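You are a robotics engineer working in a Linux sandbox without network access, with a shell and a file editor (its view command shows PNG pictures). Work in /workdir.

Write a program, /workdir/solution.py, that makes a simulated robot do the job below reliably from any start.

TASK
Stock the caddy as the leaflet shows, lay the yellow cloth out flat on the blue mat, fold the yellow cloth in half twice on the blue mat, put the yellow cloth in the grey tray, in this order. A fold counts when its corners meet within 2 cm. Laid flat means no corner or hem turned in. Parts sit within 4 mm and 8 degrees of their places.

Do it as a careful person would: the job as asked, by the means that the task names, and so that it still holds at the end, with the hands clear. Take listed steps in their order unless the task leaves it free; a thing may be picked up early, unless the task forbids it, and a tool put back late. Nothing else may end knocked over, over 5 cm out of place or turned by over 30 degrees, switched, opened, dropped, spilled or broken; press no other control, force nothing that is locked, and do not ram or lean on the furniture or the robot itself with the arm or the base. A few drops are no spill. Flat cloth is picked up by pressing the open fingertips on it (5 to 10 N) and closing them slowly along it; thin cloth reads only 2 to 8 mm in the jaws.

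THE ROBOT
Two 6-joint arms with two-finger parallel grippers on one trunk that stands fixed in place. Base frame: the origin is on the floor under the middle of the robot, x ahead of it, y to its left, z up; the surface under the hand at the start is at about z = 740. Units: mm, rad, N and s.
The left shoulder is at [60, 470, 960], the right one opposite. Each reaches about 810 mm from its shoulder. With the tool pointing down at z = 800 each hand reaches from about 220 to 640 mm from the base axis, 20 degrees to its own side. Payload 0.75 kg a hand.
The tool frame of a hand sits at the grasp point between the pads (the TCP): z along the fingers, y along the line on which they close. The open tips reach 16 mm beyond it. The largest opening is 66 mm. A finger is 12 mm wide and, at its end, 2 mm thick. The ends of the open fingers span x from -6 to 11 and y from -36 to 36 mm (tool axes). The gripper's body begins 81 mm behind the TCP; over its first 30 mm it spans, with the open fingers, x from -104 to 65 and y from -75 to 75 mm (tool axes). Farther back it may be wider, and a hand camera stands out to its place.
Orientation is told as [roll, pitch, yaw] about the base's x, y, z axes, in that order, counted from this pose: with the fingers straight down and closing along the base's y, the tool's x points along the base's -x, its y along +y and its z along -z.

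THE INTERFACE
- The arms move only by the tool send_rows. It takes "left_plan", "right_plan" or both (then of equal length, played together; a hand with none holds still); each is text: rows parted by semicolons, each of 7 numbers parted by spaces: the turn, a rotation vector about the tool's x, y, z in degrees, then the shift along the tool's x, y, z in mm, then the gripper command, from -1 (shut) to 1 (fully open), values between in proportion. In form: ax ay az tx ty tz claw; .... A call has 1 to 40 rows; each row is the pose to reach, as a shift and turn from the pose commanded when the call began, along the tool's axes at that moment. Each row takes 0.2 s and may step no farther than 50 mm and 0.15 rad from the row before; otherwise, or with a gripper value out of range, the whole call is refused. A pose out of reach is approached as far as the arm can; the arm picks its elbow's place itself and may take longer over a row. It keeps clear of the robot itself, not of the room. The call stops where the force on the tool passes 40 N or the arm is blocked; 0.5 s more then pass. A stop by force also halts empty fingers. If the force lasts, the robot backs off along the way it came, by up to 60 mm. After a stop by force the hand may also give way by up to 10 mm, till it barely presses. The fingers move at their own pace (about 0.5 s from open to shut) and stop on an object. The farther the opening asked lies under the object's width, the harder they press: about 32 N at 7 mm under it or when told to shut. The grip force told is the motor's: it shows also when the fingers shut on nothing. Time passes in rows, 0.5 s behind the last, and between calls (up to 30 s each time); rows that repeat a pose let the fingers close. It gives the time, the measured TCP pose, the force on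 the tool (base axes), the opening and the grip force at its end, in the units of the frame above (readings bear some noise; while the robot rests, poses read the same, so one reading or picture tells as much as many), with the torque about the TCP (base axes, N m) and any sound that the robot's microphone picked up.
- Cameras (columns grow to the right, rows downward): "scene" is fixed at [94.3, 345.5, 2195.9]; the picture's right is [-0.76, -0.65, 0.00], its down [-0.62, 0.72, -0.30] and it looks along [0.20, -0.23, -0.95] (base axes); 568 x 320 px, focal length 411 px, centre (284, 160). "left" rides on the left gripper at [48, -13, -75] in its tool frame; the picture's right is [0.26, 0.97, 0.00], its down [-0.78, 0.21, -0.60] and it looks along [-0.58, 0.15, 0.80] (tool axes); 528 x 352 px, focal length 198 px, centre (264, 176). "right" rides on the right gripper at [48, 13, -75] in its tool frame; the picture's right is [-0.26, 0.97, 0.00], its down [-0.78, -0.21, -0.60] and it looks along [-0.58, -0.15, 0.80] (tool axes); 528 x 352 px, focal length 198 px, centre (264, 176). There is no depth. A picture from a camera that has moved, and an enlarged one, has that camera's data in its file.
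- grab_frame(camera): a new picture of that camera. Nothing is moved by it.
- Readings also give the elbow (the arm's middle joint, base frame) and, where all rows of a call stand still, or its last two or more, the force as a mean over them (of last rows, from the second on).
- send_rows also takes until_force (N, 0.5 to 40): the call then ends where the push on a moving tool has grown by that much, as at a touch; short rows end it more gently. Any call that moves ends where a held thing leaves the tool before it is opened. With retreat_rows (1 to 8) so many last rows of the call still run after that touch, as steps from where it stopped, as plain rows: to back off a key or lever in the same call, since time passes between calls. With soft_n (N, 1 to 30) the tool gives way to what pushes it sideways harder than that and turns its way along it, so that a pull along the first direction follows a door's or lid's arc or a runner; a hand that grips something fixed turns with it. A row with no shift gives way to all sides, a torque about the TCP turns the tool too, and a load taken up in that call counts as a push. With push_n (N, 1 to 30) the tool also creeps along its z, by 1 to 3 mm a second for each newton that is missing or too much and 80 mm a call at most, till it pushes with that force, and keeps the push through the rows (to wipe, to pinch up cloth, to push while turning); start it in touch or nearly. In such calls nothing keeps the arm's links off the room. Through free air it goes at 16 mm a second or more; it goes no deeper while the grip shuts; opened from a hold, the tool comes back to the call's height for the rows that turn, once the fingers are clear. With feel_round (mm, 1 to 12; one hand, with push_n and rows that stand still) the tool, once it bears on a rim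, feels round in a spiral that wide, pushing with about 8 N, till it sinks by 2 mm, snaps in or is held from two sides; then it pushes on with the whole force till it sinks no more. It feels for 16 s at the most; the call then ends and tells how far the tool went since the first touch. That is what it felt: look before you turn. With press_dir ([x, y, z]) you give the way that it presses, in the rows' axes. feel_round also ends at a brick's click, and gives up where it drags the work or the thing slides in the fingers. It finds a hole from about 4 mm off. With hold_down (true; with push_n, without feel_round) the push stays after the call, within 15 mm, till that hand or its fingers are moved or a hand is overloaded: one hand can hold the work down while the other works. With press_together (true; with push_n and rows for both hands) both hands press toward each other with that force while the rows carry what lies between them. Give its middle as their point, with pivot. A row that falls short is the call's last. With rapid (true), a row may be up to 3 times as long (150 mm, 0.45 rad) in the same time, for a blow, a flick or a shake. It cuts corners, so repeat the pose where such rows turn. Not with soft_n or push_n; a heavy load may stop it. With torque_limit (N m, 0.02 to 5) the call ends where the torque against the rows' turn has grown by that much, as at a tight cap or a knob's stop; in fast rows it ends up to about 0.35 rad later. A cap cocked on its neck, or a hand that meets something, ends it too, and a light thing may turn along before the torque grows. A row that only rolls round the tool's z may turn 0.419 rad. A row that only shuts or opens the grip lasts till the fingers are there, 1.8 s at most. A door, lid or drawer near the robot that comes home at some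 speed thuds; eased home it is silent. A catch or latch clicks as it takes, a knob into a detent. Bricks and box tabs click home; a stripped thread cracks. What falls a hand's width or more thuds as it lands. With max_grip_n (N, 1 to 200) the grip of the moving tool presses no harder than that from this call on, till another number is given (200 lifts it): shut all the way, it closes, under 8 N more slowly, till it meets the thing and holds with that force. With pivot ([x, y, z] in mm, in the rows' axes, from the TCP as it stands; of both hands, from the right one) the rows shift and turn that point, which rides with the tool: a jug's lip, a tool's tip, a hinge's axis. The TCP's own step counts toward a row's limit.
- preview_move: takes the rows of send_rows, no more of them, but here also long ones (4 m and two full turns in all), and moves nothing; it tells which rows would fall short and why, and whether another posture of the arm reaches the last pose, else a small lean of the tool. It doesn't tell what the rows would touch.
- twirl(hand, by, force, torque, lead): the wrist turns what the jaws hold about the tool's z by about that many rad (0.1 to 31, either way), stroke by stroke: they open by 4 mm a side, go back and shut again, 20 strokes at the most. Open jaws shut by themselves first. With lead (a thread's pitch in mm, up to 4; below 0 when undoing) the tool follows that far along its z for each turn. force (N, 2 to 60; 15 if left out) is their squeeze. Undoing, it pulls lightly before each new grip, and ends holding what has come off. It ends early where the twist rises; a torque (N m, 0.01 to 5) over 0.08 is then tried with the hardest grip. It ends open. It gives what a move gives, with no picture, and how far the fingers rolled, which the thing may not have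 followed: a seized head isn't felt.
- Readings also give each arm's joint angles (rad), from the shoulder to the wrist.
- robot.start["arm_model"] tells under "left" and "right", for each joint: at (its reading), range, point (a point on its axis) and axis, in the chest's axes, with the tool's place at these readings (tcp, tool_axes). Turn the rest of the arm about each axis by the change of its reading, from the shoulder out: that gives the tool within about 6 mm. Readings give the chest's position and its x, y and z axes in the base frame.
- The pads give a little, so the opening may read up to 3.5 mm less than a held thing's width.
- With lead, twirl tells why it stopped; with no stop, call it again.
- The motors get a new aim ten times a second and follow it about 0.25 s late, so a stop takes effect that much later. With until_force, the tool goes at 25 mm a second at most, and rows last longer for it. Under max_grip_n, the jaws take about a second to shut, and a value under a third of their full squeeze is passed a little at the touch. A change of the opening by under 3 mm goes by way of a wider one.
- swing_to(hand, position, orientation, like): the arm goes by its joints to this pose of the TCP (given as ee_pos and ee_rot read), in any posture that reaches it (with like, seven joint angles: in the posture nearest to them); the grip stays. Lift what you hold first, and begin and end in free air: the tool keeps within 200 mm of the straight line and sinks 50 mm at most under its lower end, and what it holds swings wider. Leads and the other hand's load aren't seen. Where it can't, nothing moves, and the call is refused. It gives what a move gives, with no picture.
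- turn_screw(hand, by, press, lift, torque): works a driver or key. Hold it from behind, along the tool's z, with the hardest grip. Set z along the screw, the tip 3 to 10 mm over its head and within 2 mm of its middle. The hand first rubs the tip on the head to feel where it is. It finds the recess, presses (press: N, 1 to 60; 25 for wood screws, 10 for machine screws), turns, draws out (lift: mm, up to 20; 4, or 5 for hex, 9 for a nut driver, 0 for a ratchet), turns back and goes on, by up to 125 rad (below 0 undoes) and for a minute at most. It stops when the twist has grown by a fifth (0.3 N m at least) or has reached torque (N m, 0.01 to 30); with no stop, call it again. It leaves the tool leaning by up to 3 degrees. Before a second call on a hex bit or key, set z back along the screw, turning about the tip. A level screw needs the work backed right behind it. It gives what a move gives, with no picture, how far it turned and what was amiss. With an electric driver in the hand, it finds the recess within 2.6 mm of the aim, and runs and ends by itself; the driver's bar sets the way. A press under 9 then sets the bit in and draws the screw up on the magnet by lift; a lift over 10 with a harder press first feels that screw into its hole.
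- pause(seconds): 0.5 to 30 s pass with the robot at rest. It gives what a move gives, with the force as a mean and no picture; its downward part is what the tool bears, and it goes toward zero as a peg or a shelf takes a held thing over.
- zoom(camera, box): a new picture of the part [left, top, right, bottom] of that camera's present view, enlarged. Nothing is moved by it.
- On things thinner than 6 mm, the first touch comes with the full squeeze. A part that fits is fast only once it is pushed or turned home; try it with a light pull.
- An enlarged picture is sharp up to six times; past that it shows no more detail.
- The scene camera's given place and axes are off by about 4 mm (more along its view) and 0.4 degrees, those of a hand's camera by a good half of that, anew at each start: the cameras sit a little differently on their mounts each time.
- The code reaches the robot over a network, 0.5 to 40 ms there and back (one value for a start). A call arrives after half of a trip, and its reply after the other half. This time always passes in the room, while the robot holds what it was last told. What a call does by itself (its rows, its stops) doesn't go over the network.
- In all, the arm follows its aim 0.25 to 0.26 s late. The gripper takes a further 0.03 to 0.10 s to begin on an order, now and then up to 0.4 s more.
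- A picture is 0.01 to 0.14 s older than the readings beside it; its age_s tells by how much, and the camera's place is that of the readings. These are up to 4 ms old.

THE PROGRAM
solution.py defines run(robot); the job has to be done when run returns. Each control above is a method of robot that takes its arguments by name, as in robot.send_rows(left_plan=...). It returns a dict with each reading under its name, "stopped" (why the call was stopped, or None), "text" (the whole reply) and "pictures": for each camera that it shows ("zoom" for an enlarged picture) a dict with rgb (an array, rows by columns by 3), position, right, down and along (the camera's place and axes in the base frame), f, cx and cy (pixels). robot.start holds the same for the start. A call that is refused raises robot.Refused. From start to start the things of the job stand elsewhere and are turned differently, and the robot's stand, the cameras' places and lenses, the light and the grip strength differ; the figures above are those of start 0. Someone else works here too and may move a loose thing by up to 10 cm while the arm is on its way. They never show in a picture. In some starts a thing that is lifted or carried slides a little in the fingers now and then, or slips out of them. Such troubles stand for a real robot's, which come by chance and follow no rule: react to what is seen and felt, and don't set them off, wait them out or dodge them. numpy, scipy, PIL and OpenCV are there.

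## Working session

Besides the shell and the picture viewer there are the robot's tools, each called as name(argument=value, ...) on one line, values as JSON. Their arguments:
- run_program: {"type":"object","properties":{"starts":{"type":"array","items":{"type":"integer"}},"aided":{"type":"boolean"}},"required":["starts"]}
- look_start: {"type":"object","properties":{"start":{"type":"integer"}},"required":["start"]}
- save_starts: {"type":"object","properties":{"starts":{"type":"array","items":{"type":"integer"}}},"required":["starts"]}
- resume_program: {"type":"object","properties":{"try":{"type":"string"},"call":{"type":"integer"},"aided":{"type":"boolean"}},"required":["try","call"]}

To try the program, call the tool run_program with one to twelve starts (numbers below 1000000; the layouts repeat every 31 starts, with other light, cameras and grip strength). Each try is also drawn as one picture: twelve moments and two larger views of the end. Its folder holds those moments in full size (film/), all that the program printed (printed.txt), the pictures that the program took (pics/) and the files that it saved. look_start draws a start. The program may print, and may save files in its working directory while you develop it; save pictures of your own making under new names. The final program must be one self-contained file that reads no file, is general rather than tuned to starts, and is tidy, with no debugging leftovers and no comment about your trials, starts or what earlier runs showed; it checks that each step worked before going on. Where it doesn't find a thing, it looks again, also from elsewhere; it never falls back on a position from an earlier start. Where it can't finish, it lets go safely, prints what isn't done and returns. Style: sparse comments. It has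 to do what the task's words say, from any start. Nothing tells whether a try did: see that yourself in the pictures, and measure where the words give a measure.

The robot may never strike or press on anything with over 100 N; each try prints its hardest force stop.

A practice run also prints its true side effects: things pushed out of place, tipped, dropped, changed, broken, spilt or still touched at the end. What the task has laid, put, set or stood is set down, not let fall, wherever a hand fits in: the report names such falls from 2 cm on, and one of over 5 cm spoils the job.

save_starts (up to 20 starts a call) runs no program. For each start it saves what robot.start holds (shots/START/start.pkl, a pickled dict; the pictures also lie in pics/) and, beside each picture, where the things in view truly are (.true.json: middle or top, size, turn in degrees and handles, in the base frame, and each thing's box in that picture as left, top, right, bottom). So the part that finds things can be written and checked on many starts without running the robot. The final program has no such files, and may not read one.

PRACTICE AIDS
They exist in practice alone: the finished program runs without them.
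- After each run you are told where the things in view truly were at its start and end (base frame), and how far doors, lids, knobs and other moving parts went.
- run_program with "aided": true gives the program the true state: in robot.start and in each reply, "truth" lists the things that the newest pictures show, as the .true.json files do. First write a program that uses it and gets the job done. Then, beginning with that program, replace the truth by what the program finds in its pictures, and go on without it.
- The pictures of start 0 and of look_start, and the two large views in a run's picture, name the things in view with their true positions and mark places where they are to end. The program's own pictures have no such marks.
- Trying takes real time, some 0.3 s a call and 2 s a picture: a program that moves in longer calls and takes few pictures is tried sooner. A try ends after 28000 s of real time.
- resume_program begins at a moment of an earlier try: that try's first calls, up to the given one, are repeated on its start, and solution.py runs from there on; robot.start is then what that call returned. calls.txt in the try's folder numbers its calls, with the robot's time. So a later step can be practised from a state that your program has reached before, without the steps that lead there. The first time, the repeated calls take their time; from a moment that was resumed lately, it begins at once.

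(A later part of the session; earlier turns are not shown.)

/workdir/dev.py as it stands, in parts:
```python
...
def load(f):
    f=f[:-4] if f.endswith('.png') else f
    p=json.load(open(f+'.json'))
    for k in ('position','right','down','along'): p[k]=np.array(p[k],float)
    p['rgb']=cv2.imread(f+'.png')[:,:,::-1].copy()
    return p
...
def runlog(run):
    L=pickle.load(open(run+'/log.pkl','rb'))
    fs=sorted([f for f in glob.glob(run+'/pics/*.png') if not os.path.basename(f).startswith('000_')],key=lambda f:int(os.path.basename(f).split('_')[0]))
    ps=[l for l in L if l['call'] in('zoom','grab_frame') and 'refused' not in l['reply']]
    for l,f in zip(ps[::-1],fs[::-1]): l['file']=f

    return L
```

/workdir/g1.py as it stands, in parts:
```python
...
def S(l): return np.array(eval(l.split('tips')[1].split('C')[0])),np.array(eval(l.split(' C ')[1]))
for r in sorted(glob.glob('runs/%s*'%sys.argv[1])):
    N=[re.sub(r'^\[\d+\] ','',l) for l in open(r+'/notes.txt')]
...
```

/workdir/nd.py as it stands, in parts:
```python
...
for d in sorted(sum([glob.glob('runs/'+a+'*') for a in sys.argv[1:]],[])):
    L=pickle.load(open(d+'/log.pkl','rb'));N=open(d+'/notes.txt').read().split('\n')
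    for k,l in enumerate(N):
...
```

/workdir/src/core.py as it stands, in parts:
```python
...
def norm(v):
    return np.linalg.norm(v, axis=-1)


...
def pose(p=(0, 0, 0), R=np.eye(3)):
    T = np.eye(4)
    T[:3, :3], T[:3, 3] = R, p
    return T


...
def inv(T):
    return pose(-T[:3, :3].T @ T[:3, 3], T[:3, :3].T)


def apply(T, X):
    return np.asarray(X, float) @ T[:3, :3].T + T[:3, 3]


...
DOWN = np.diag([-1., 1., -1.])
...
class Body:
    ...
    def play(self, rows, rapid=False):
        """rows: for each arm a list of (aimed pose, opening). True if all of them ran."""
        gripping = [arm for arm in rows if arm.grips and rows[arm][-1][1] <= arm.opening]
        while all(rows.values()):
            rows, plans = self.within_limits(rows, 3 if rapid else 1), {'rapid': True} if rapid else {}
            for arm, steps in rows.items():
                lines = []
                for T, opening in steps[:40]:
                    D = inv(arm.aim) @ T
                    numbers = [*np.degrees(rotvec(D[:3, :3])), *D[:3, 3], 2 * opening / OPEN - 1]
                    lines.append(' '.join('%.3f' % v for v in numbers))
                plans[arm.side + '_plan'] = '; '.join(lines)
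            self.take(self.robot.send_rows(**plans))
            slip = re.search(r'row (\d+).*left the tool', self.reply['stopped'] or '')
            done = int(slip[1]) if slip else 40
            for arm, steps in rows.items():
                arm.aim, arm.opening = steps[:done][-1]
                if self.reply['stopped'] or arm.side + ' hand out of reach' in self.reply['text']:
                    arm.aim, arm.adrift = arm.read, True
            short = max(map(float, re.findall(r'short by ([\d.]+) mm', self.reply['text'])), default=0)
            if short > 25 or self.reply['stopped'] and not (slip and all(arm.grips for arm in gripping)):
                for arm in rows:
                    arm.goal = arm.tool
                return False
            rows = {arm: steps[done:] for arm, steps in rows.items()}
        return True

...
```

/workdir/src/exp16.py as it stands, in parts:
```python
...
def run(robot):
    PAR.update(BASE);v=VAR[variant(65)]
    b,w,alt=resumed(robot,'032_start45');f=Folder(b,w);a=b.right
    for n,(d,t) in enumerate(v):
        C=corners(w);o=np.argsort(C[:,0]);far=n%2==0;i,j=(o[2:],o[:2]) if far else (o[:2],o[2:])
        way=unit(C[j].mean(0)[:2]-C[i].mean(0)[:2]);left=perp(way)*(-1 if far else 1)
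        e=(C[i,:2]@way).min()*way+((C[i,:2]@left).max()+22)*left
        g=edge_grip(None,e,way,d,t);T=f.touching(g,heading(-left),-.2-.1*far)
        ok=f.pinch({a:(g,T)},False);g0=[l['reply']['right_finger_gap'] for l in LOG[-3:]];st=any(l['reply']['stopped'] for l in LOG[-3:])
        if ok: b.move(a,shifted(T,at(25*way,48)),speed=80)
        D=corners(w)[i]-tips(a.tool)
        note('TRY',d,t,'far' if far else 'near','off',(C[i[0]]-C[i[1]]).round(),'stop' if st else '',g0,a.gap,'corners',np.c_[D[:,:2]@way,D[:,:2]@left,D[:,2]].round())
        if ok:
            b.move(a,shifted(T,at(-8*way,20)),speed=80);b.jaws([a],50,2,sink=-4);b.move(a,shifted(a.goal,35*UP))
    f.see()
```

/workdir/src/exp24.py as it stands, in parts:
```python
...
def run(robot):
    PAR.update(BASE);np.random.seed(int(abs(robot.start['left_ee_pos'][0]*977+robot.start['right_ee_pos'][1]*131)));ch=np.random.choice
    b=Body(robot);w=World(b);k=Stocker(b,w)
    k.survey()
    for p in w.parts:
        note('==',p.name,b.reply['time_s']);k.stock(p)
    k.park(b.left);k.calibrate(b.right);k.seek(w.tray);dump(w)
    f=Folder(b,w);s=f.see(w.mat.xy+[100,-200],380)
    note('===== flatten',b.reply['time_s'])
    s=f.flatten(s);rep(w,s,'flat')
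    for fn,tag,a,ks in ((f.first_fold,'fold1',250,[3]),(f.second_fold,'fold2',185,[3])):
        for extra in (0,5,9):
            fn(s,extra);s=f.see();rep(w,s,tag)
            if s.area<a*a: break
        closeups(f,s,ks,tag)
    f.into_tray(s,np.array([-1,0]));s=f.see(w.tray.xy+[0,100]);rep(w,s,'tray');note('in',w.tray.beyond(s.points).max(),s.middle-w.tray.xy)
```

View /workdir/runs/089_start100/film.png

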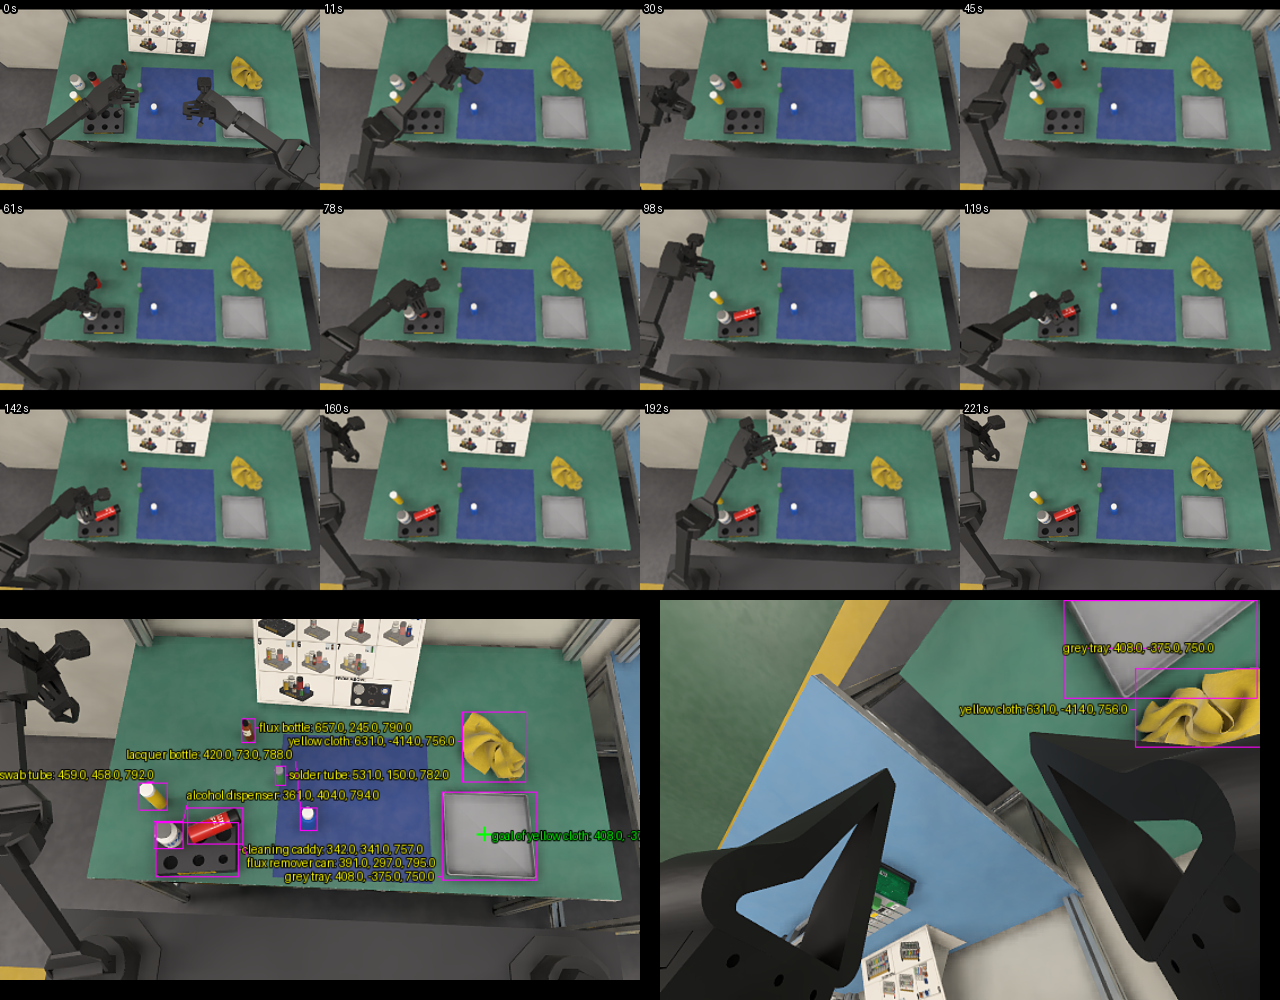

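```bash
cd /workdir && cat rp.py; python3 - <<'E'
from dev import *
L=runlog('runs/089_start100')
for i in range(54,73):
    r=L[i]['reply'];T={t['name']:t for t in r.get('truth',[])}
    print(i+1,L[i]['call'],r.get('left_ee_pos'),r.get('left_finger_gap'),[{k:v for k,v in T.get(n,{}).items() if k in('middle','centre','tilt','size','tipped')} for n in('flux remover can',)],T.get('cleaning caddy',{}).get('centre'))
E
python3 rp.py 089_start100:58:60:63 | tail -3
```

```text
from lib import *
import sys
def replay(run,upto=10**9):
    LOG.clear();SNAPS.clear();NOTES.clear()
    r=Replay(run);r.L=r.L[:upto];b=Body(Logged(r));w=World(b);k=Stocker(b,w)
    try:
        k.survey()
        for p in w.parts: k.stock(p)
    except (StopIteration,Failed,AssertionError) as e: print('end',len(LOG),repr(e))
    return b,w,k
if __name__=='__main__':
    ims=[]
    for a in sys.argv[1:]:
        run,*cs=a.split(':');cs=[int(c) for c in cs];replay('runs/'+run,max(cs))
        ims+=[s[2] for s in SNAPS if s[0] in cs]
        for n in NOTES:
            if int(n[1:n.index(']')]) in cs: print(' '.join(n.split())[:110])
    save('v/a.png',tile(ims,3))
55 send_rows [554.7, 377.9, 824.9] 47.1 [{'centre': [554.0, 378.0, 802.0], 'size': [42.0, 42.0, 125.0], 'tilt': 0}] [359.0, 316.0, 757.0]
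56 send_rows [555.0, 378.1, 824.7] 41.0 [{'centre': [554.0, 378.0, 803.0], 'size': [42.0, 42.0, 125.0], 'tilt': 0}] [359.0, 316.0, 757.0]
57 send_rows [555.7, 378.4, 849.9] 41.2 [{'centre': [552.0, 379.0, 803.0], 'size': [42.0, 42.0, 125.0], 'tilt': 1}] [359.0, 316.0, 757.0]
58 zoom None None [{'centre': [552.0, 379.0, 803.0], 'size': [42.0, 42.0, 125.0], 'tilt': 1}] [359.0, 316.0, 757.0]
59 send_rows [387.6, 307.9, 914.5] 41.2 [{'centre': [385.0, 314.0, 868.0], 'size': [42.0, 42.0, 125.0], 'tilt': 3}] [359.0, 316.0, 757.0]
60 zoom None None [{'centre': [385.0, 314.0, 868.0], 'size': [42.0, 42.0, 125.0], 'tilt': 3}] [359.0, 316.0, 757.0]
61 grab_frame None None [{'centre': [385.0, 314.0, 868.0], 'size': [42.0, 42.0, 125.0], 'tilt': 3}] [359.0, 316.0, 757.0]
62 send_rows [391.2, 303.1, 881.3] 41.2 [{'centre': [388.0, 310.0, 835.0], 'size': [42.0, 42.0, 125.0], 'tilt': 5}] [359.0, 316.0, 757.0]
63 zoom None None [{'centre': [388.0, 310.0, 835.0], 'size': [42.0, 42.0, 125.0], 'tilt': 5}] [359.0, 316.0, 757.0]
64 grab_frame None None [{'centre': [388.0, 310.0, 835.0], 'size': [42.0, 42.0, 125.0], 'tilt': 5}] [359.0, 316.0, 757.0]
65 send_rows [391.8, 298.7, 879.4] 41.3 [{'centre': [388.0, 307.0, 834.0], 'size': [42.0, 42.0, 125.0], 'tilt': 8}] [359.0, 316.0, 757.0]
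66 send_rows [390.2, 300.1, 874.6] 41.6 [{'centre': [388.0, 307.0, 834.0], 'size': [42.0, 42.0, 125.0], 'tilt': 8}] [359.0, 316.0, 757.0]
67 send_rows [390.0, 305.4, 865.1] 41.3 [{'centre': [389.0, 309.0, 834.0], 'size': [42.0, 42.0, 125.0], 'tilt': 6}] [359.0, 316.0, 757.0]
68 send_rows [389.9, 305.7, 853.6] 41.2 [{'centre': [390.0, 307.0, 834.0], 'size': [42.0, 42.0, 125.0], 'tilt': 8}] [359.0, 316.0, 757.0]
69 send_rows [386.6, 310.1, 823.4] 42.2 [{'centre': [390.0, 302.0, 821.0], 'size': [42.0, 42.0, 125.0], 'tilt': 34}] [350.0, 329.0, 757.0]
70 send_rows [376.9, 325.8, 808.9] 52.4 [{'centre': [385.0, 296.0, 795.0], 'size': [42.0, 42.0, 125.0], 'tilt': 90}] [342.0, 341.0, 757.0]
71 send_rows [382.5, 322.6, 879.0] 52.4 [{'centre': [385.0, 296.0, 795.0], 'size': [42.0, 42.0, 125.0], 'tilt': 90}] [342.0, 341.0, 757.0]
72 send_rows [382.7, 322.6, 880.2] 66.0 [{'centre': [385.0, 296.0, 795.0], 'size': [42.0, 42.0, 125.0], 'tilt': 90}] [342.0, 341.0, 757.0]
73 grab_frame None None [{'centre': [385.0, 296.0, 795.0], 'size': [42.0, 42.0, 125.0], 'tilt': 90}] [342.0, 341.0, 757.0]
[60] hold [-1.54 0.68 -0.32] [ 0.48 1.06 -0. ] 41.20
[63] fit flux remover can left 43 / 75 rms 0.94 y 2.29 d [-1.98 -0.38 -0.36 -0.31 1.49 -0. ]
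[63] hold [-1.99 -0.38 -0.32] [-0.31 1.49 0.01] 41.20
```

View /workdir/v/a.png

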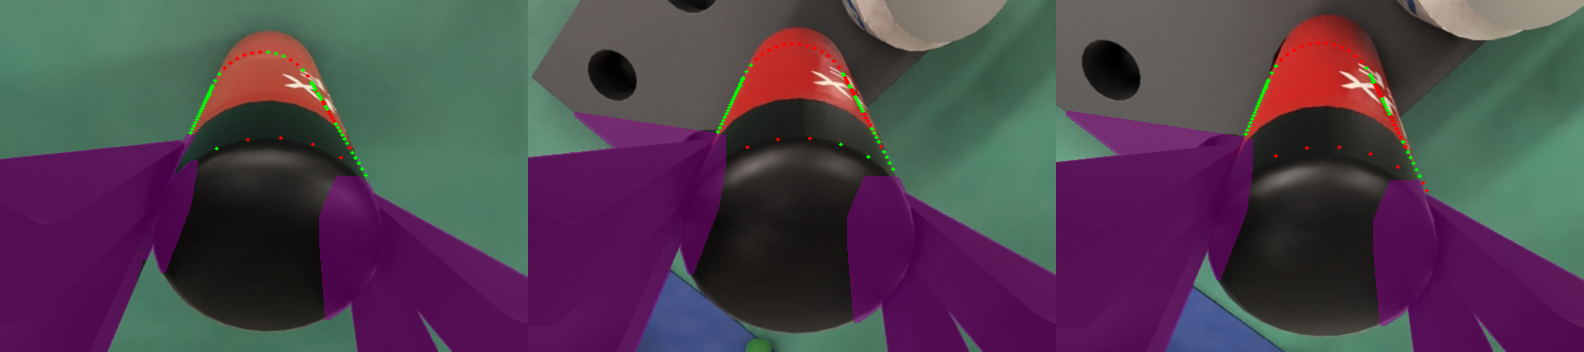

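```bash
cd /workdir && cat > sl.py <<'E'
from lib import *
import sys
def P(r,h): return pose(r[h+'_ee_pos'],Rotation.from_euler('xyz',r[h+'_ee_rot']).as_matrix()@DOWN)
n=0;S=set()
for run in sorted(glob.glob('runs/%s*'%sys.argv[1])):
    if not os.path.exists(run+'/log.pkl'): continue
    L=pickle.load(open(run+'/log.pkl','rb'));last={}
    for i,l in enumerate(L):
        r=l['reply']
        if 'left_ee_pos' not in r: continue
        if r['stopped'] and 'left the tool' in r['stopped'] and min(r['left_ee_pos'][2],r['right_ee_pos'][2])>775: print(run[5:],i+1,r['stopped'][:60],r['left_ee_pos'][2],r['right_ee_pos'][2],r['left_finger_gap'],r['right_finger_gap'])
        now={}
        if r['left_gripper_force']>10 and r['left_finger_gap']>12:
            for t in r.get('truth',[]):
                if 'tilt' in t and 'centre' in t and norm(np.subtract(t['centre'],r['left_ee_pos']))<70 and t['size'][0]<60:
                    now[t['name']]=apply(inv(P(r,'left')),t['centre']);S.add(run.split('start')[1])
                    if t['name'] in last and norm(now[t['name']]-last[t['name']])>6 and abs(now[t['name']][1])<12: print(run[5:],i+1,t['name'],(now[t['name']]-last[t['name']]).round(),t['tilt'],r['left_ee_pos'][2])
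        last=now
print(len(S),'starts')
E
python3 sl.py 0 | tail -40; python3 - <<'E'
import json
print([t for t in json.load(open('/workdir/shots/18/pics/000_scene.true.json'))['things'] if t['name'] in('leaflet','solder tube')])
E
grep -h -E 'search (leaf|sold)|fit sold' runs/*start18/notes.txt runs/089_start80/notes.txt | cut -c1-140; ls -d runs/*start18
```

```text
089_start78 152 flux remover can [  0.   1. -20.] 0 799.3
089_start79 59 flux remover can [0. 4. 7.] 0 915.0
089_start79 86 lacquer bottle [ 7.  3. -0.] 0 891.4
089_start79 92 flux remover can [-0. -0. -7.] 1 842.5
089_start79 95 flux remover can [  1.   2. -10.] 1 825.7
089_start79 96 flux remover can [  0.   2. -20.] 1 805.2
089_start79 140 flux bottle [ 6.  1. -6.] 1 886.4
089_start79 167 solder tube [-0. -6.  3.] 0 891.7
089_start80 119 flux remover can [ -1.  -2. -22.] 0 803.3
089_start80 136 swab tube [-5. -5. -0.] 0 905.9
089_start80 172 flux remover can [-1.  1. -9.] 0 825.9
089_start80 173 flux remover can [ -3.   3. -21.] 0 804.5
089_start81 86 lacquer bottle [-6. -2. -0.] 0 889.3
089_start81 95 flux remover can [ 0. -1. -9.] 1 826.2
089_start81 96 flux remover can [ -0.  -1. -21.] 1 805.0
089_start81 149 flux remover can [ -3.  -1. -10.] 1 824.7
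089_start81 150 flux remover can [ -3.   0. -20.] 1 804.9
089_start95 32 alcohol dispenser [-4. -3. -6.] 1 884.7
089_start95 93 lacquer bottle [ 1. -1. 25.] 0 820.5
089_start95 95 lacquer bottle [-6. -1.  0.] 1 892.0
089_start95 105 lacquer bottle [  0.  -1. -11.] 0 814.5
089_start96 95 flux remover can [  1.  -1. -11.] 0 823.0
089_start96 96 flux remover can [ -0.  -1. -21.] 0 802.4
089_start96 149 flux remover can [ -0.  -0. -11.] 0 820.3
089_start96 150 flux remover can [  0.  -1. -20.] 0 799.9
089_start97 86 lacquer bottle [-2.  6.  3.] 0 894.4
089_start97 95 flux remover can [ -3.  -2. -11.] 0 831.0
089_start97 96 flux remover can [ -2.  -1. -20.] 0 811.0
089_start97 149 flux remover can [ -1.   1. -12.] 0 821.2
089_start97 150 flux remover can [ -1.   1. -20.] 0 801.5
089_start97 177 flux bottle [ -1.  -3. -20.] 0 802.4
089_start98 95 flux remover can [  0.  -1. -10.] 0 823.0
089_start98 96 flux remover can [ -0.  -0. -22.] 0 801.5
089_start98 177 lacquer bottle [ -0.   0. -21.] 0 800.4
089_start99 32 stopped in row 9 (left hand): the held thing left the tool;  925.0 1031.4 38.0 65.9
089_start99 171 flux remover can [ 1. -0. -9.] 0 821.8
089_start99 172 flux remover can [  2.  -1. -21.] 0 801.0
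089_start99 198 flux bottle [ -1.   0. -10.] 0 819.6
089_start99 199 flux bottle [  0.   0. -20.] 0 799.9
49 starts
[{'name': 'solder tube', 'centre': [769.0, 362.0, 780.0], 'size': [22.0, 22.0, 80.0], 'yaw': -66.0, 'tilt': 0, 'foot_top_z': [740.0, 820.0], 'box': [193, 36, 204, 55]}]
[17] search leaflet [736.  40.] -0.00 0.91 3343
[17] search solder tube [768. 356.] 0.00 0.76 66
[17] fit solder tube left 101 / 121 rms 0.41 y 0.35 d [-1.18  0.16 -0.02 -0.   -0.    0.  ]
[17] fit solder tube left 103 / 118 rms 0.36 y 0.50 d [ 0.43 -0.26 -0.03  0.   -0.01  0.  ]
[17] fit solder tube left 43 / 44 rms 0.20 y 0.80 d [-0.04 -0.06 -0.05 -0.01 -0.   -0.  ]
[17] fit solder tube scene 70 / 94 rms 0.51 y 0.61 d [-0.07 -0.01 -0.01 -0.01 -0.01  0.  ]
[17] fit solder tube scene 67 / 94 rms 0.54 y 0.48 d [-0.08  0.01 -0.   -0.01 -0.01  0.  ]
[17] search leaflet [736.  32.] -0.00 0.91 3195
[17] search solder tube [767. 356.] 0.00 0.71 123
[17] fit solder tube left 98 / 109 rms 0.37 y 0.49 d [ 1.2  -2.65 -0.02 -0.01  0.    0.  ]
[17] fit solder tube left 97 / 113 rms 0.41 y 0.61 d [-0.17  0.08 -0.03  0.   -0.    0.  ]
[17] fit solder tube scene 63 / 86 rms 0.57 y 0.69 d [-0.12  0.03 -0.01 -0.02 -0.02  0.  ]
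[17] fit solder tube left 43 / 44 rms 0.26 y 1.21 d [-0.28  0.15 -0.03  0.01  0.    0.  ]
[17] fit solder tube scene 62 / 86 rms 0.49 y 0.56 d [-0.02 -0.01 -0.01 -0.01 -0.01  0.  ]
[166] fit solder tube left 37 / 57 rms 1.58 y 1.67 d [0.83 0.08 0.21 0.02 0.01 0.  ]
[173] fit solder tube left 55 / 55 rms 0.53 y 0.98 d [ 0.41 -1.15 -0.05  1.22 -0.71  0.  ]
[175] fit solder tube left 54 / 54 rms 0.60 y 1.08 d [-1.12  0.01  0.65 -0.08 -0.21  0.  ]
[184] fit solder tube left 54 / 54 rms 0.59 y 0.29 d [-0.29 -0.06  0.2  -0.1   0.12  0.  ]
[193] fit solder tube left 54 / 54 rms 0.57 y 0.27 d [ 0.09 -0.05 -0.09  0.11  0.37 -0.  ]
[202] fit solder tube left 53 / 53 rms 0.52 y 0.26 d [-0.05 -0.07  0.1  -0.25 -0.21 -0.  ]
[211] fit solder tube left 54 / 54 rms 0.59 y 0.21 d [ 0.17 -0.07 -0.17  0.    0.12 -0.  ]
[220] fit solder tube left 55 / 55 rms 0.57 y 1.27 d [ 0.35 -0.85 -0.23 -1.06 -0.12  0.  ]
[229] fit solder tube left 55 / 55 rms 0.63 y 0.20 d [ 0.18 -0.04 -0.13 -0.02  0.12 -0.  ]
[238] fit solder tube left 55 / 55 rms 0.48 y 1.28 d [ 0.73 -0.11 -1.83 -0.07 -0.24  0.  ]
[247] fit solder tube left 57 / 57 rms 0.51 y 1.76 d [ 0.42 -0.   -2.73  0.08 -0.22  0.  ]
[263] fit solder tube left 57 / 57 rms 0.53 y 0.40 d [ 0.34  0.01 -0.27 -0.06 -0.47  0.  ]
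[19] search leaflet [736.  40.] -0.00 0.91 3127
[19] search solder tube [770. 359.] 0.00 0.73 116
[19] fit solder tube left 97 / 110 rms 0.35 y 0.54 d [-1.45 -3.08 -0.02  0.01 -0.01  0.  ]
[19] fit solder tube left 95 / 113 rms 0.42 y 0.46 d [-0.09 -0.04 -0.03 -0.    0.   -0.  ]
[19] fit solder tube scene 64 / 85 rms 0.54 y 0.63 d [ 0.   -0.03 -0.02 -0.02 -0.02 -0.  ]
[19] fit solder tube left 41 / 41 rms 0.27 y 0.90 d [-0.05 -0.05 -0.06  0.    0.    0.  ]
[19] fit solder tube scene 62 / 85 rms 0.47 y 0.53 d [-0.   -0.02 -0.01 -0.01 -0.01 -0.  ]
[23] search leaflet [736.  48.] -0.00 0.80 3681
[23] search solder tube [773. 365.] 0.00 0.82 185
[23] fit solder tube left 105 / 111 rms 0.45 y 0.66 d [-0.33 -4.14 -0.02 -0.   -0.    0.  ]
[23] fit solder tube left 104 / 113 rms 0.38 y 0.96 d [-0.35  0.19 -0.03  0.01  0.    0.  ]
[23] fit solder tube scene 95 / 108 rms 0.41 y 0.90 d [-0.14 -0.08 -0.03 -0.01  0.01  0.  ]
[23] fit solder tube left 27 / 30 rms 0.37 y 0.91 d [ 0.22 -0.25 -0.07 -0.    0.   -0.  ]
[23] fit solder tube left 41 / 42 rms 0.18 y 0.76 d [-0.02 -0.03 -0.04 -0.    0.    0.  ]
[23] fit solder tube scene 102 / 108 rms 0.42 y 0.49 d [-0.01 -0.04 -0.01 -0.    0.01  0.  ]
runs/009_start18
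runs/010_start18
runs/011_start18
runs/012_start18
```

```bash
cd /workdir && cat build.sh ed.py && wc src/*.py && cat src/core.py
```

```text
#!/bin/bash
cd /workdir; cat src/core.py src/vision.py src/job.py src/stock.py src/cloth.py src/fold.py src/logger.py src/$1.py > solution.py; python3 -m py_compile solution.py; date
def sub(f,*pairs):
    f='/workdir/src/'+f+'.py';s=open(f).read()
    for a,b in zip(pairs[::2],pairs[1::2]):
        assert s.count(a)==1,(s.count(a),a)
        s=s.replace(a,b)
    open(f,'w').write(s)
def redef(f,name,new):
    """replace the def/class that begins with `name` (with its indent)"""
    f='/workdir/src/'+f+'.py';L=open(f).read().split('\n')
    k=[i for i,l in enumerate(L) if l.startswith(name)];assert len(k)==1,(name,k)
    i=k[0];ind=len(name)-len(name.lstrip());j=i+1
    while j<len(L) and (not L[j].strip() or len(L[j])-len(L[j].lstrip())>ind): j+=1
    while not L[j-1].strip(): j-=1
    L[i:j]=new.strip('\n').split('\n') if new else []
    open(f,'w').write('\n'.join(L))
   569   3996  32130 src/cloth.py
   465   3216  26298 src/cloth_072.py
   490   3365  27474 src/cloth_076.py
   538   3643  29859 src/cloth_079.py
   392   2114  15604 src/core.py
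    27    228   1569 src/core0.py
    20     47    976 src/exp1.py
     8     10    395 src/exp10.py
     9     15    337 src/exp11.py
    50    123   3282 src/exp12.py
    16     28    926 src/exp13.py
    15     37    983 src/exp14.py
    11     16    671 src/exp15.py
    20     52   1478 src/exp16.py
    11     18    711 src/exp17.py
    11     16    472 src/exp18.py
    17     30    947 src/exp19.py
    18     48    934 src/exp2.py
    26     46   1491 src/exp20.py
    22     55   1035 src/exp21.py
    22     49   1364 src/exp22.py
    48    160   3043 src/exp23.py
    23     40   1137 src/exp24.py
     6     10    163 src/exp3.py
    17     36    745 src/exp4.py
    16     56   1059 src/exp5.py
    10     11    312 src/exp6.py
    45    129   2901 src/exp7.py
    23     53   1447 src/exp8.py
    33     94   2232 src/exp9.py
    33     93   1643 src/expl.py
   132    996   7987 src/fold.py
   174   1327  10552 src/fold_072.py
    97    830   6401 src/fold_076.py
   107    879   6964 src/fold_079.py
   114    886   6999 src/fold_old.py
   118    599   5323 src/job.py
  1962  12075  97503 src/keep070.py
    84    599   5028 src/logger.py
   212   1131  10163 src/stock.py
   532   3281  25501 src/vision.py
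  6543  40437 346039 total
"""Stock the cleaning caddy, then spread, fold and tray the yellow cloth."""
import functools
import itertools
import re

import cv2
import numpy as np
from scipy.spatial import cKDTree
from scipy.spatial.transform import Rotation

HANDS = ('left', 'right')
UP = np.array([0., 0., 1.])
TABLE = 740.
MAT_TOP = TABLE + 2
OPEN = 66.
TIP = 16.


class Failed(Exception):
    pass


# ---------------------------------------------------------------- geometry

def norm(v):
    return np.linalg.norm(v, axis=-1)


def unit(v):
    v = np.asarray(v, float)
    return v / (norm(v)[..., None] + 1e-12)


def at(xy, z):
    return np.array([xy[0], xy[1], z], float)


def heading(v):
    return np.arctan2(v[1], v[0])


def toward(angle):
    return np.array([np.cos(angle), np.sin(angle)])


def perp(v):
    return np.array([-v[1], v[0]])


def wrap(angle, period=2 * np.pi):
    return (angle + period / 2) % period - period / 2


def rot(x, y=None, z=None):
    return cv2.Rodrigues(np.array(x if y is None else [x, y, z], float))[0]


def rotvec(R):
    return Rotation.from_matrix(R).as_rotvec()


def pose(p=(0, 0, 0), R=np.eye(3)):
    T = np.eye(4)
    T[:3, :3], T[:3, 3] = R, p
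    return T


def nudge(x):
    return pose(x[:3], rot(x[3:6]))


def inv(T):
    return pose(-T[:3, :3].T @ T[:3, 3], T[:3, :3].T)


def apply(T, X):
    return np.asarray(X, float) @ T[:3, :3].T + T[:3, 3]


def shifted(T, d):
    return pose(T[:3, 3] + d, T[:3, :3])


def drawn_back(T, distance):
    return shifted(T, -distance * T[:3, 2])


def blend(A, B, t):
    turn = rotvec(A[:3, :3].T @ B[:3, :3])
    return pose(A[:3, 3] + t * (B[:3, 3] - A[:3, 3]), A[:3, :3] @ rot(t * turn))


def resampled(poses, count):
    places = np.arange(1, count) * (len(poses) - 1) / count
    return [blend(poses[int(t)], poses[int(t) + 1], t % 1) for t in places] + poses[-1:]


def leaning(p, yaw, lean):
    """Tool at p, its jaws closing level and across yaw, its fingers leaning toward yaw."""
    return pose(p, rot(0, 0, yaw) @ rot(0, -lean, 0) @ DOWN)


def tips(T):
    return T[:3, 3] + TIP * T[:3, 2]


def camera_pose(picture):
    axes = np.array([picture['right'], picture['down'], picture['along']]).T
    return pose(picture['position'], Rotation.from_matrix(axes).as_matrix())


# ---------------------------------------------------------------- arms

UPPER = np.array([59.55, 0., 300.])
FORE = 300.
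WRIST = 199.8
FLANGE = np.array([[0., 0., 1.], [0., 1., 0.], [-1., 0., 0.]])
DOWN = np.diag([-1., 1., -1.])
REACH = 590.
STIFFNESS = np.array([43., 265., 227., 78., 37., 10.])
FRICTION = np.array([.002, .011, .008, .001, .003, .001])


def block(low, high, counts):
    """Points through a solid between two rectangles, each given as (z, x0, x1, y0, y1)."""
    u, v, w = (g.ravel() for g in np.meshgrid(*[np.linspace(0, 1, n) for n in counts]))
    z, x0, x1, y0, y1 = np.outer(low, 1 - w) + np.outer(high, w)
    return np.c_[x0 + u * (x1 - x0), y0 + v * (y1 - y0), z]


@functools.lru_cache(None)
def hand_shape(side, gap):
    """Convex pieces of a hand in its tool frame; the first two are the fingers' ends."""
    g, cam = gap / 2, -13 if side == 'left' else 13
    end = block((TIP, -6, 6, g, g + 2), (-45, -29, 29, g + 5, g + 27), (4, 2, 7))
    root = block((-45, -29, 29, g + 5, g + 27), (-72, -24, 24, g + 5, g + 28), (4, 2, 3))
    return [end, end * [1, -1, 1], root, root * [1, -1, 1],
            block((-72, -22, 22, -75, 75), (-97, -22, 22, -75, 75), (4, 11, 2)),
            block((-73, 22, 66, cam - 11, cam + 11), (-96, 22, 66, cam - 11, cam + 11), (4, 3, 2)),
            block((-103, -105, -28, -24, 24), (-148, -105, -28, -24, 24), (6, 4, 3)),
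            block((-97, -30, 30, -28, 28), (-225, -30, 30, -32, 32), (3, 3, 6))]


class Arm:
    """Kinematics of one arm, as its motors read it and as it truly stands."""

    def __init__(self, side, model, chest):
        self.side = side
        self.shoulder = np.array(model['point'][1]) + np.round(chest)
        self.limits = np.delete(np.array(model['range']), 2, 0)
        self.error = np.zeros(21)
        self.mount = None
        self.read = self.aim = self.goal = None
        self.gap = self.opening = OPEN
        self.way = np.zeros(6)
        self.trim = np.zeros(6)
        self.adrift = False

    def elbow(self, q):
        return self.shoulder + rot(0, 0, q[0]) @ rot(0, q[1], 0) @ UPPER

    def forward(self, q):
        R = rot(0, 0, q[0]) @ rot(0, q[1], 0)
        p = self.shoulder + R @ UPPER
        R = R @ rot(0, q[2] - np.pi / 2, 0) @ rot(q[3], 0, 0)
        p = p + R[:, 0] * FORE
        R = R @ rot(0, q[4], 0) @ rot(q[5], 0, 0)
        return pose(p + R[:, 0] * WRIST, R @ FLANGE)

    def joints(self, T):
        w = T[:3, 3] - WRIST * T[:3, 2] - self.shoulder
        upper = norm(UPPER)
        d = np.clip(norm(w), 50, upper + FORE - 1)
        slope = np.arctan2(norm(w[:2]), w[2])
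        a = slope - np.arccos((upper ** 2 + d * d - FORE ** 2) / (2 * upper * d))
        b = slope + np.arccos((FORE ** 2 + d * d - upper ** 2) / (2 * FORE * d))
        a -= np.arctan2(UPPER[0], UPPER[2])
        M = (rot(0, 0, heading(w)) @ rot(0, b - np.pi / 2, 0)).T @ T[:3, :3] @ FLANGE.T
        return np.array([heading(w), a, b - a, np.arctan2(M[1, 0], -M[2, 0]),
                         np.arccos(np.clip(M[0, 0], -1, 1)), np.arctan2(M[0, 1], M[0, 2])])

    def reaches(self, T, spare=0.):
        q = self.joints(T)
        return (norm(T[:3, 3] - WRIST * T[:3, 2] - self.shoulder) < REACH + 3 - spare
                and q[4] > .15 and abs(q[3]) < 1.9
                and (q > self.limits[:, 0] + .15).all() and (q < self.limits[:, 1] - .15).all())

    def true_pose(self, q, error=None):
        e = self.error if error is None else error
        base = pose(self.shoulder) @ nudge(e[6:12]) @ pose(-self.shoulder)
        bend = e[12:15] * np.sin([q[1] + .2, q[1] + q[2], q[1] + q[2] + q[4]])
        return base @ self.forward(q + e[:6] + [0, bend[0], bend[1], 0, bend[2], 0])

    def camera_on_tool(self, error=None):
        e = self.error if error is None else error
        return self.mount @ nudge(e[15:21])

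    def joints_for(self, T):
        guess = T
        for _ in range(4):
            q = self.joints(guess)
            guess = self.forward(q) @ inv(self.true_pose(q)) @ T
        return self.joints(guess)

    @property
    def q(self):
        return self.joints(self.read)

    @property
    def tool(self):
        return self.true_pose(self.q)

    def shape(self, T, gap, links=4):
        """Convex pieces of the hand and of so many links behind it, in the base frame."""
        q = self.joints(T)
        pieces = [apply(T, piece) for piece in hand_shape(self.side, round(gap))]
        chain = [T[:3, 3] - WRIST * T[:3, 2], self.elbow(q),
                 self.shoulder + rot(0, 0, q[0]) @ rot(0, q[1], 0) @ (UPPER * UP),
                 self.shoulder, at(self.shoulder, TABLE + 60)]
        for a, b, r in zip(chain, chain[1:], (32, 45, 35, 75)[:links]):
            along, across = unit(b - a), at(perp(toward(q[0])), 0)
            frame = pose(a, np.c_[np.cross(across, along), across, along])
            pieces.append(apply(frame, block((-20, -r, r, -r - 14, r + 14),
                                             (norm(b - a) + 20, -r, r, -r - 14, r + 14), (2, 3, 7))))
        return pieces

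    def lead(self, q, way):
        """How far the motors must aim past q to beat gravity and friction."""
        out = np.sin(q[1] + .2)
        sag = np.array([0, -.007 - .016 * out, -.008 * np.sin(q[1] + q[2]), 0, 0, 0])
        return sag + way * FRICTION * [1, .5 + out, 1, 1, 1, 1] + self.trim

    def bend_for(self, q, force):
        """How far the motors must aim past q for the fingertips to press down with this force."""
        rise = np.array([tips(self.forward(q + d))[2] for d in np.eye(6) * 1e-3]) - tips(self.forward(q))[2]
        return -force * rise / STIFFNESS

    def aim_for(self, q, before, force=0.):
        self.way = np.clip(self.way + (q - before) / .003, -1, 1)
        return self.forward(q + self.lead(q, self.way) + (self.bend_for(q, force) if force else 0))

    @property
    def grips(self):
        return self.gap > self.opening + .5

    def bearing(self, p):
        return heading(np.asarray(p)[:2] - self.shoulder[:2])

    def pointing(self, p, yaw=None, lean=0., length=WRIST):
        """Tool at p, fingers down, leaning outward by at least `lean` and as far as reach needs."""
        b = self.bearing(p)
        R = rot(0, 0, b if yaw is None else yaw) @ DOWN
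        axis = at(-perp(toward(b)), 0)
        while lean < 1.2 and norm(p - length * (rot(lean * axis) @ R)[:, 2] - self.shoulder) > REACH:
            lean += .01
        return pose(p, rot(lean * axis) @ R)

    def tips_at(self, p, yaw=None, lean=0.):
        """As pointing, for the point between the fingertips."""
        T = self.pointing(p, yaw, lean, WRIST + TIP)
        return shifted(T, -TIP * T[:3, 2])

    def route(self, A, B):
        """A straight way from A to B on which the wrist stays within its range."""
        qa, qb = self.joints(A), self.joints(B)
        n = int(max(norm(B[:3, 3] - A[:3, 3]) / 40, abs(qb - qa).max() / .22)) + 1
        return [self.within_reach(pose(blend(A, B, t)[:3, 3], self.forward(qa + t * (qb - qa))[:3, :3]))
                for t in np.arange(1, n) / n] + [B]

    def within_reach(self, T):
        w = T[:3, 3] - WRIST * T[:3, 2] - self.shoulder
        return shifted(T, -unit(w * [1, 1, 0]) * max(0, norm(w) - REACH))


class Body:
    """The robot's controls in terms of true tool poses."""

    def __init__(self, robot):
        self.robot = robot
        start = robot.start
        self.arms = {h: Arm(h, start['arm_model'][h], start['chest position']) for h in HANDS}
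        self.left, self.right = self.arms['left'], self.arms['right']
        self.take(start)
        for arm in self.arms.values():
            arm.aim = arm.goal = arm.read
            arm.mount = inv(arm.read) @ camera_pose(start['pictures'][arm.side])

    def take(self, reply):
        self.reply = reply
        for h, arm in self.arms.items():
            R = Rotation.from_euler('xyz', reply[h + '_ee_rot']).as_matrix() @ DOWN
            arm.read = pose(reply[h + '_ee_pos'], R)
            arm.gap = reply[h + '_finger_gap']
            arm.force = np.array(reply.get(h + '_mean force', reply[h + '_contact_force']))

    def swing(self, arm, T):
        """Go by the joints, which also tells anew what pose is commanded."""
        q = arm.joints_for(T)
        arm.way = np.sign(q - arm.q)
        arm.trim[:] = 0
        aim = arm.forward(q + arm.lead(q, arm.way))
        sign = -1 if arm.side == 'left' else 1
        self.take(self.robot.swing_to(
            hand=arm.side, position=aim[:3, 3].tolist(),
            orientation=Rotation.from_matrix(aim[:3, :3] @ DOWN).as_euler('xyz').tolist(),
            like=np.insert(q * [sign, 1, 1, sign, 1, sign], 2, 0).tolist()))
        arm.aim, arm.goal, arm.adrift = aim, T, False

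    def play(self, rows, rapid=False):
        """rows: for each arm a list of (aimed pose, opening). True if all of them ran."""
        gripping = [arm for arm in rows if arm.grips and rows[arm][-1][1] <= arm.opening]
        while all(rows.values()):
            rows, plans = self.within_limits(rows, 3 if rapid else 1), {'rapid': True} if rapid else {}
            for arm, steps in rows.items():
                lines = []
                for T, opening in steps[:40]:
                    D = inv(arm.aim) @ T
                    numbers = [*np.degrees(rotvec(D[:3, :3])), *D[:3, 3], 2 * opening / OPEN - 1]
                    lines.append(' '.join('%.3f' % v for v in numbers))
                plans[arm.side + '_plan'] = '; '.join(lines)
            self.take(self.robot.send_rows(**plans))
            slip = re.search(r'row (\d+).*left the tool', self.reply['stopped'] or '')
            done = int(slip[1]) if slip else 40
            for arm, steps in rows.items():
                arm.aim, arm.opening = steps[:done][-1]
                if self.reply['stopped'] or arm.side + ' hand out of reach' in self.reply['text']:
                    arm.aim, arm.adrift = arm.read, True
            short = max(map(float, re.findall(r'short by ([\d.]+) mm', self.reply['text'])), default=0)
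            if short > 25 or self.reply['stopped'] and not (slip and all(arm.grips for arm in gripping)):
                for arm in rows:
                    arm.goal = arm.tool
                return False
            rows = {arm: steps[done:] for arm, steps in rows.items()}
        return True

    def follow(self, paths, speed=150., opening=None, rest=0):
        """Lead the arms together through their lists of poses."""
        count = max(len(path) for path in paths.values())
        paths = {arm: resampled([arm.goal, *path], count) for arm, path in paths.items()}
        rows = {arm: [] for arm in paths}
        last = {arm: (arm.goal, arm.q) for arm in paths}
        for k in range(count):
            moves = [inv(last[arm][0]) @ path[k] for arm, path in paths.items()]
            n = max(max(norm(D[:3, 3]) / (.2 * speed), norm(rotvec(D[:3, :3])) / .12) for D in moves)
            n = max(1, int(np.ceil(n)))
            for arm, path in paths.items():
                begin, before = last[arm]
                for i in range(1, n + 1):
                    q = arm.joints_for(blend(begin, path[k], i / n))
                    rows[arm].append(arm.aim_for(q, before))
                    before = q
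                last[arm] = path[k], before
        for arm, aims in rows.items():
            arm.goal = paths[arm][-1]
            rows[arm] = [(T, arm.opening if opening is None else opening) for T in aims + aims[-1:] * rest]
        return self.play(rows)

    @staticmethod
    def within_limits(rows, scale):
        fine = {arm: [(arm.aim, arm.opening)] for arm in rows}
        for row in zip(*rows.values()):
            steps = [inv(fine[arm][-1][0]) @ T for arm, (T, _) in zip(rows, row)]
            n = 1 + int(max(max(norm(D[:3, 3]) / 49, norm(rotvec(D[:3, :3])) / .145) for D in steps) / scale)
            for arm, (T, opening) in zip(rows, row):
                begin = fine[arm][-1][0]
                fine[arm] += [(blend(begin, T, i / n), opening) for i in range(1, n + 1)]
        return {arm: steps[1:] for arm, steps in fine.items()}

    def move(self, arm, *poses, **options):
        return self.follow({arm: poses}, **options)

    def correct(self, *arms, share=1.):
        """From now on, make up for what these arms, free in the air, miss their goals by."""
        for arm in arms:
            arm.trim = np.clip(arm.trim + share * (arm.joints_for(arm.goal) - arm.q), -.04, .04)

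    def jaws(self, arms, opening, steps=1, sink=0.):
        """Open or shut in even steps; rows that also move the hand keep an even pace."""
        shares = np.arange(1, steps + 1) / steps
        return self.play({arm: [(shifted(arm.aim, -sink * t * UP), arm.opening + t * (opening - arm.opening))
                                for t in [*shares, 1]] for arm in arms})

    def press(self, stages):
        """stages: for each arm a list of (pose, downward force, opening), a row each."""
        rows = {arm: [] for arm in stages}
        for arm, steps in stages.items():
            before = arm.joints_for(arm.goal)
            for arm.goal, force, opening in steps:
                q = arm.joints_for(arm.goal)
                rows[arm].append((arm.aim_for(q, before, force), opening))
                before = q
        return self.play(rows)
```

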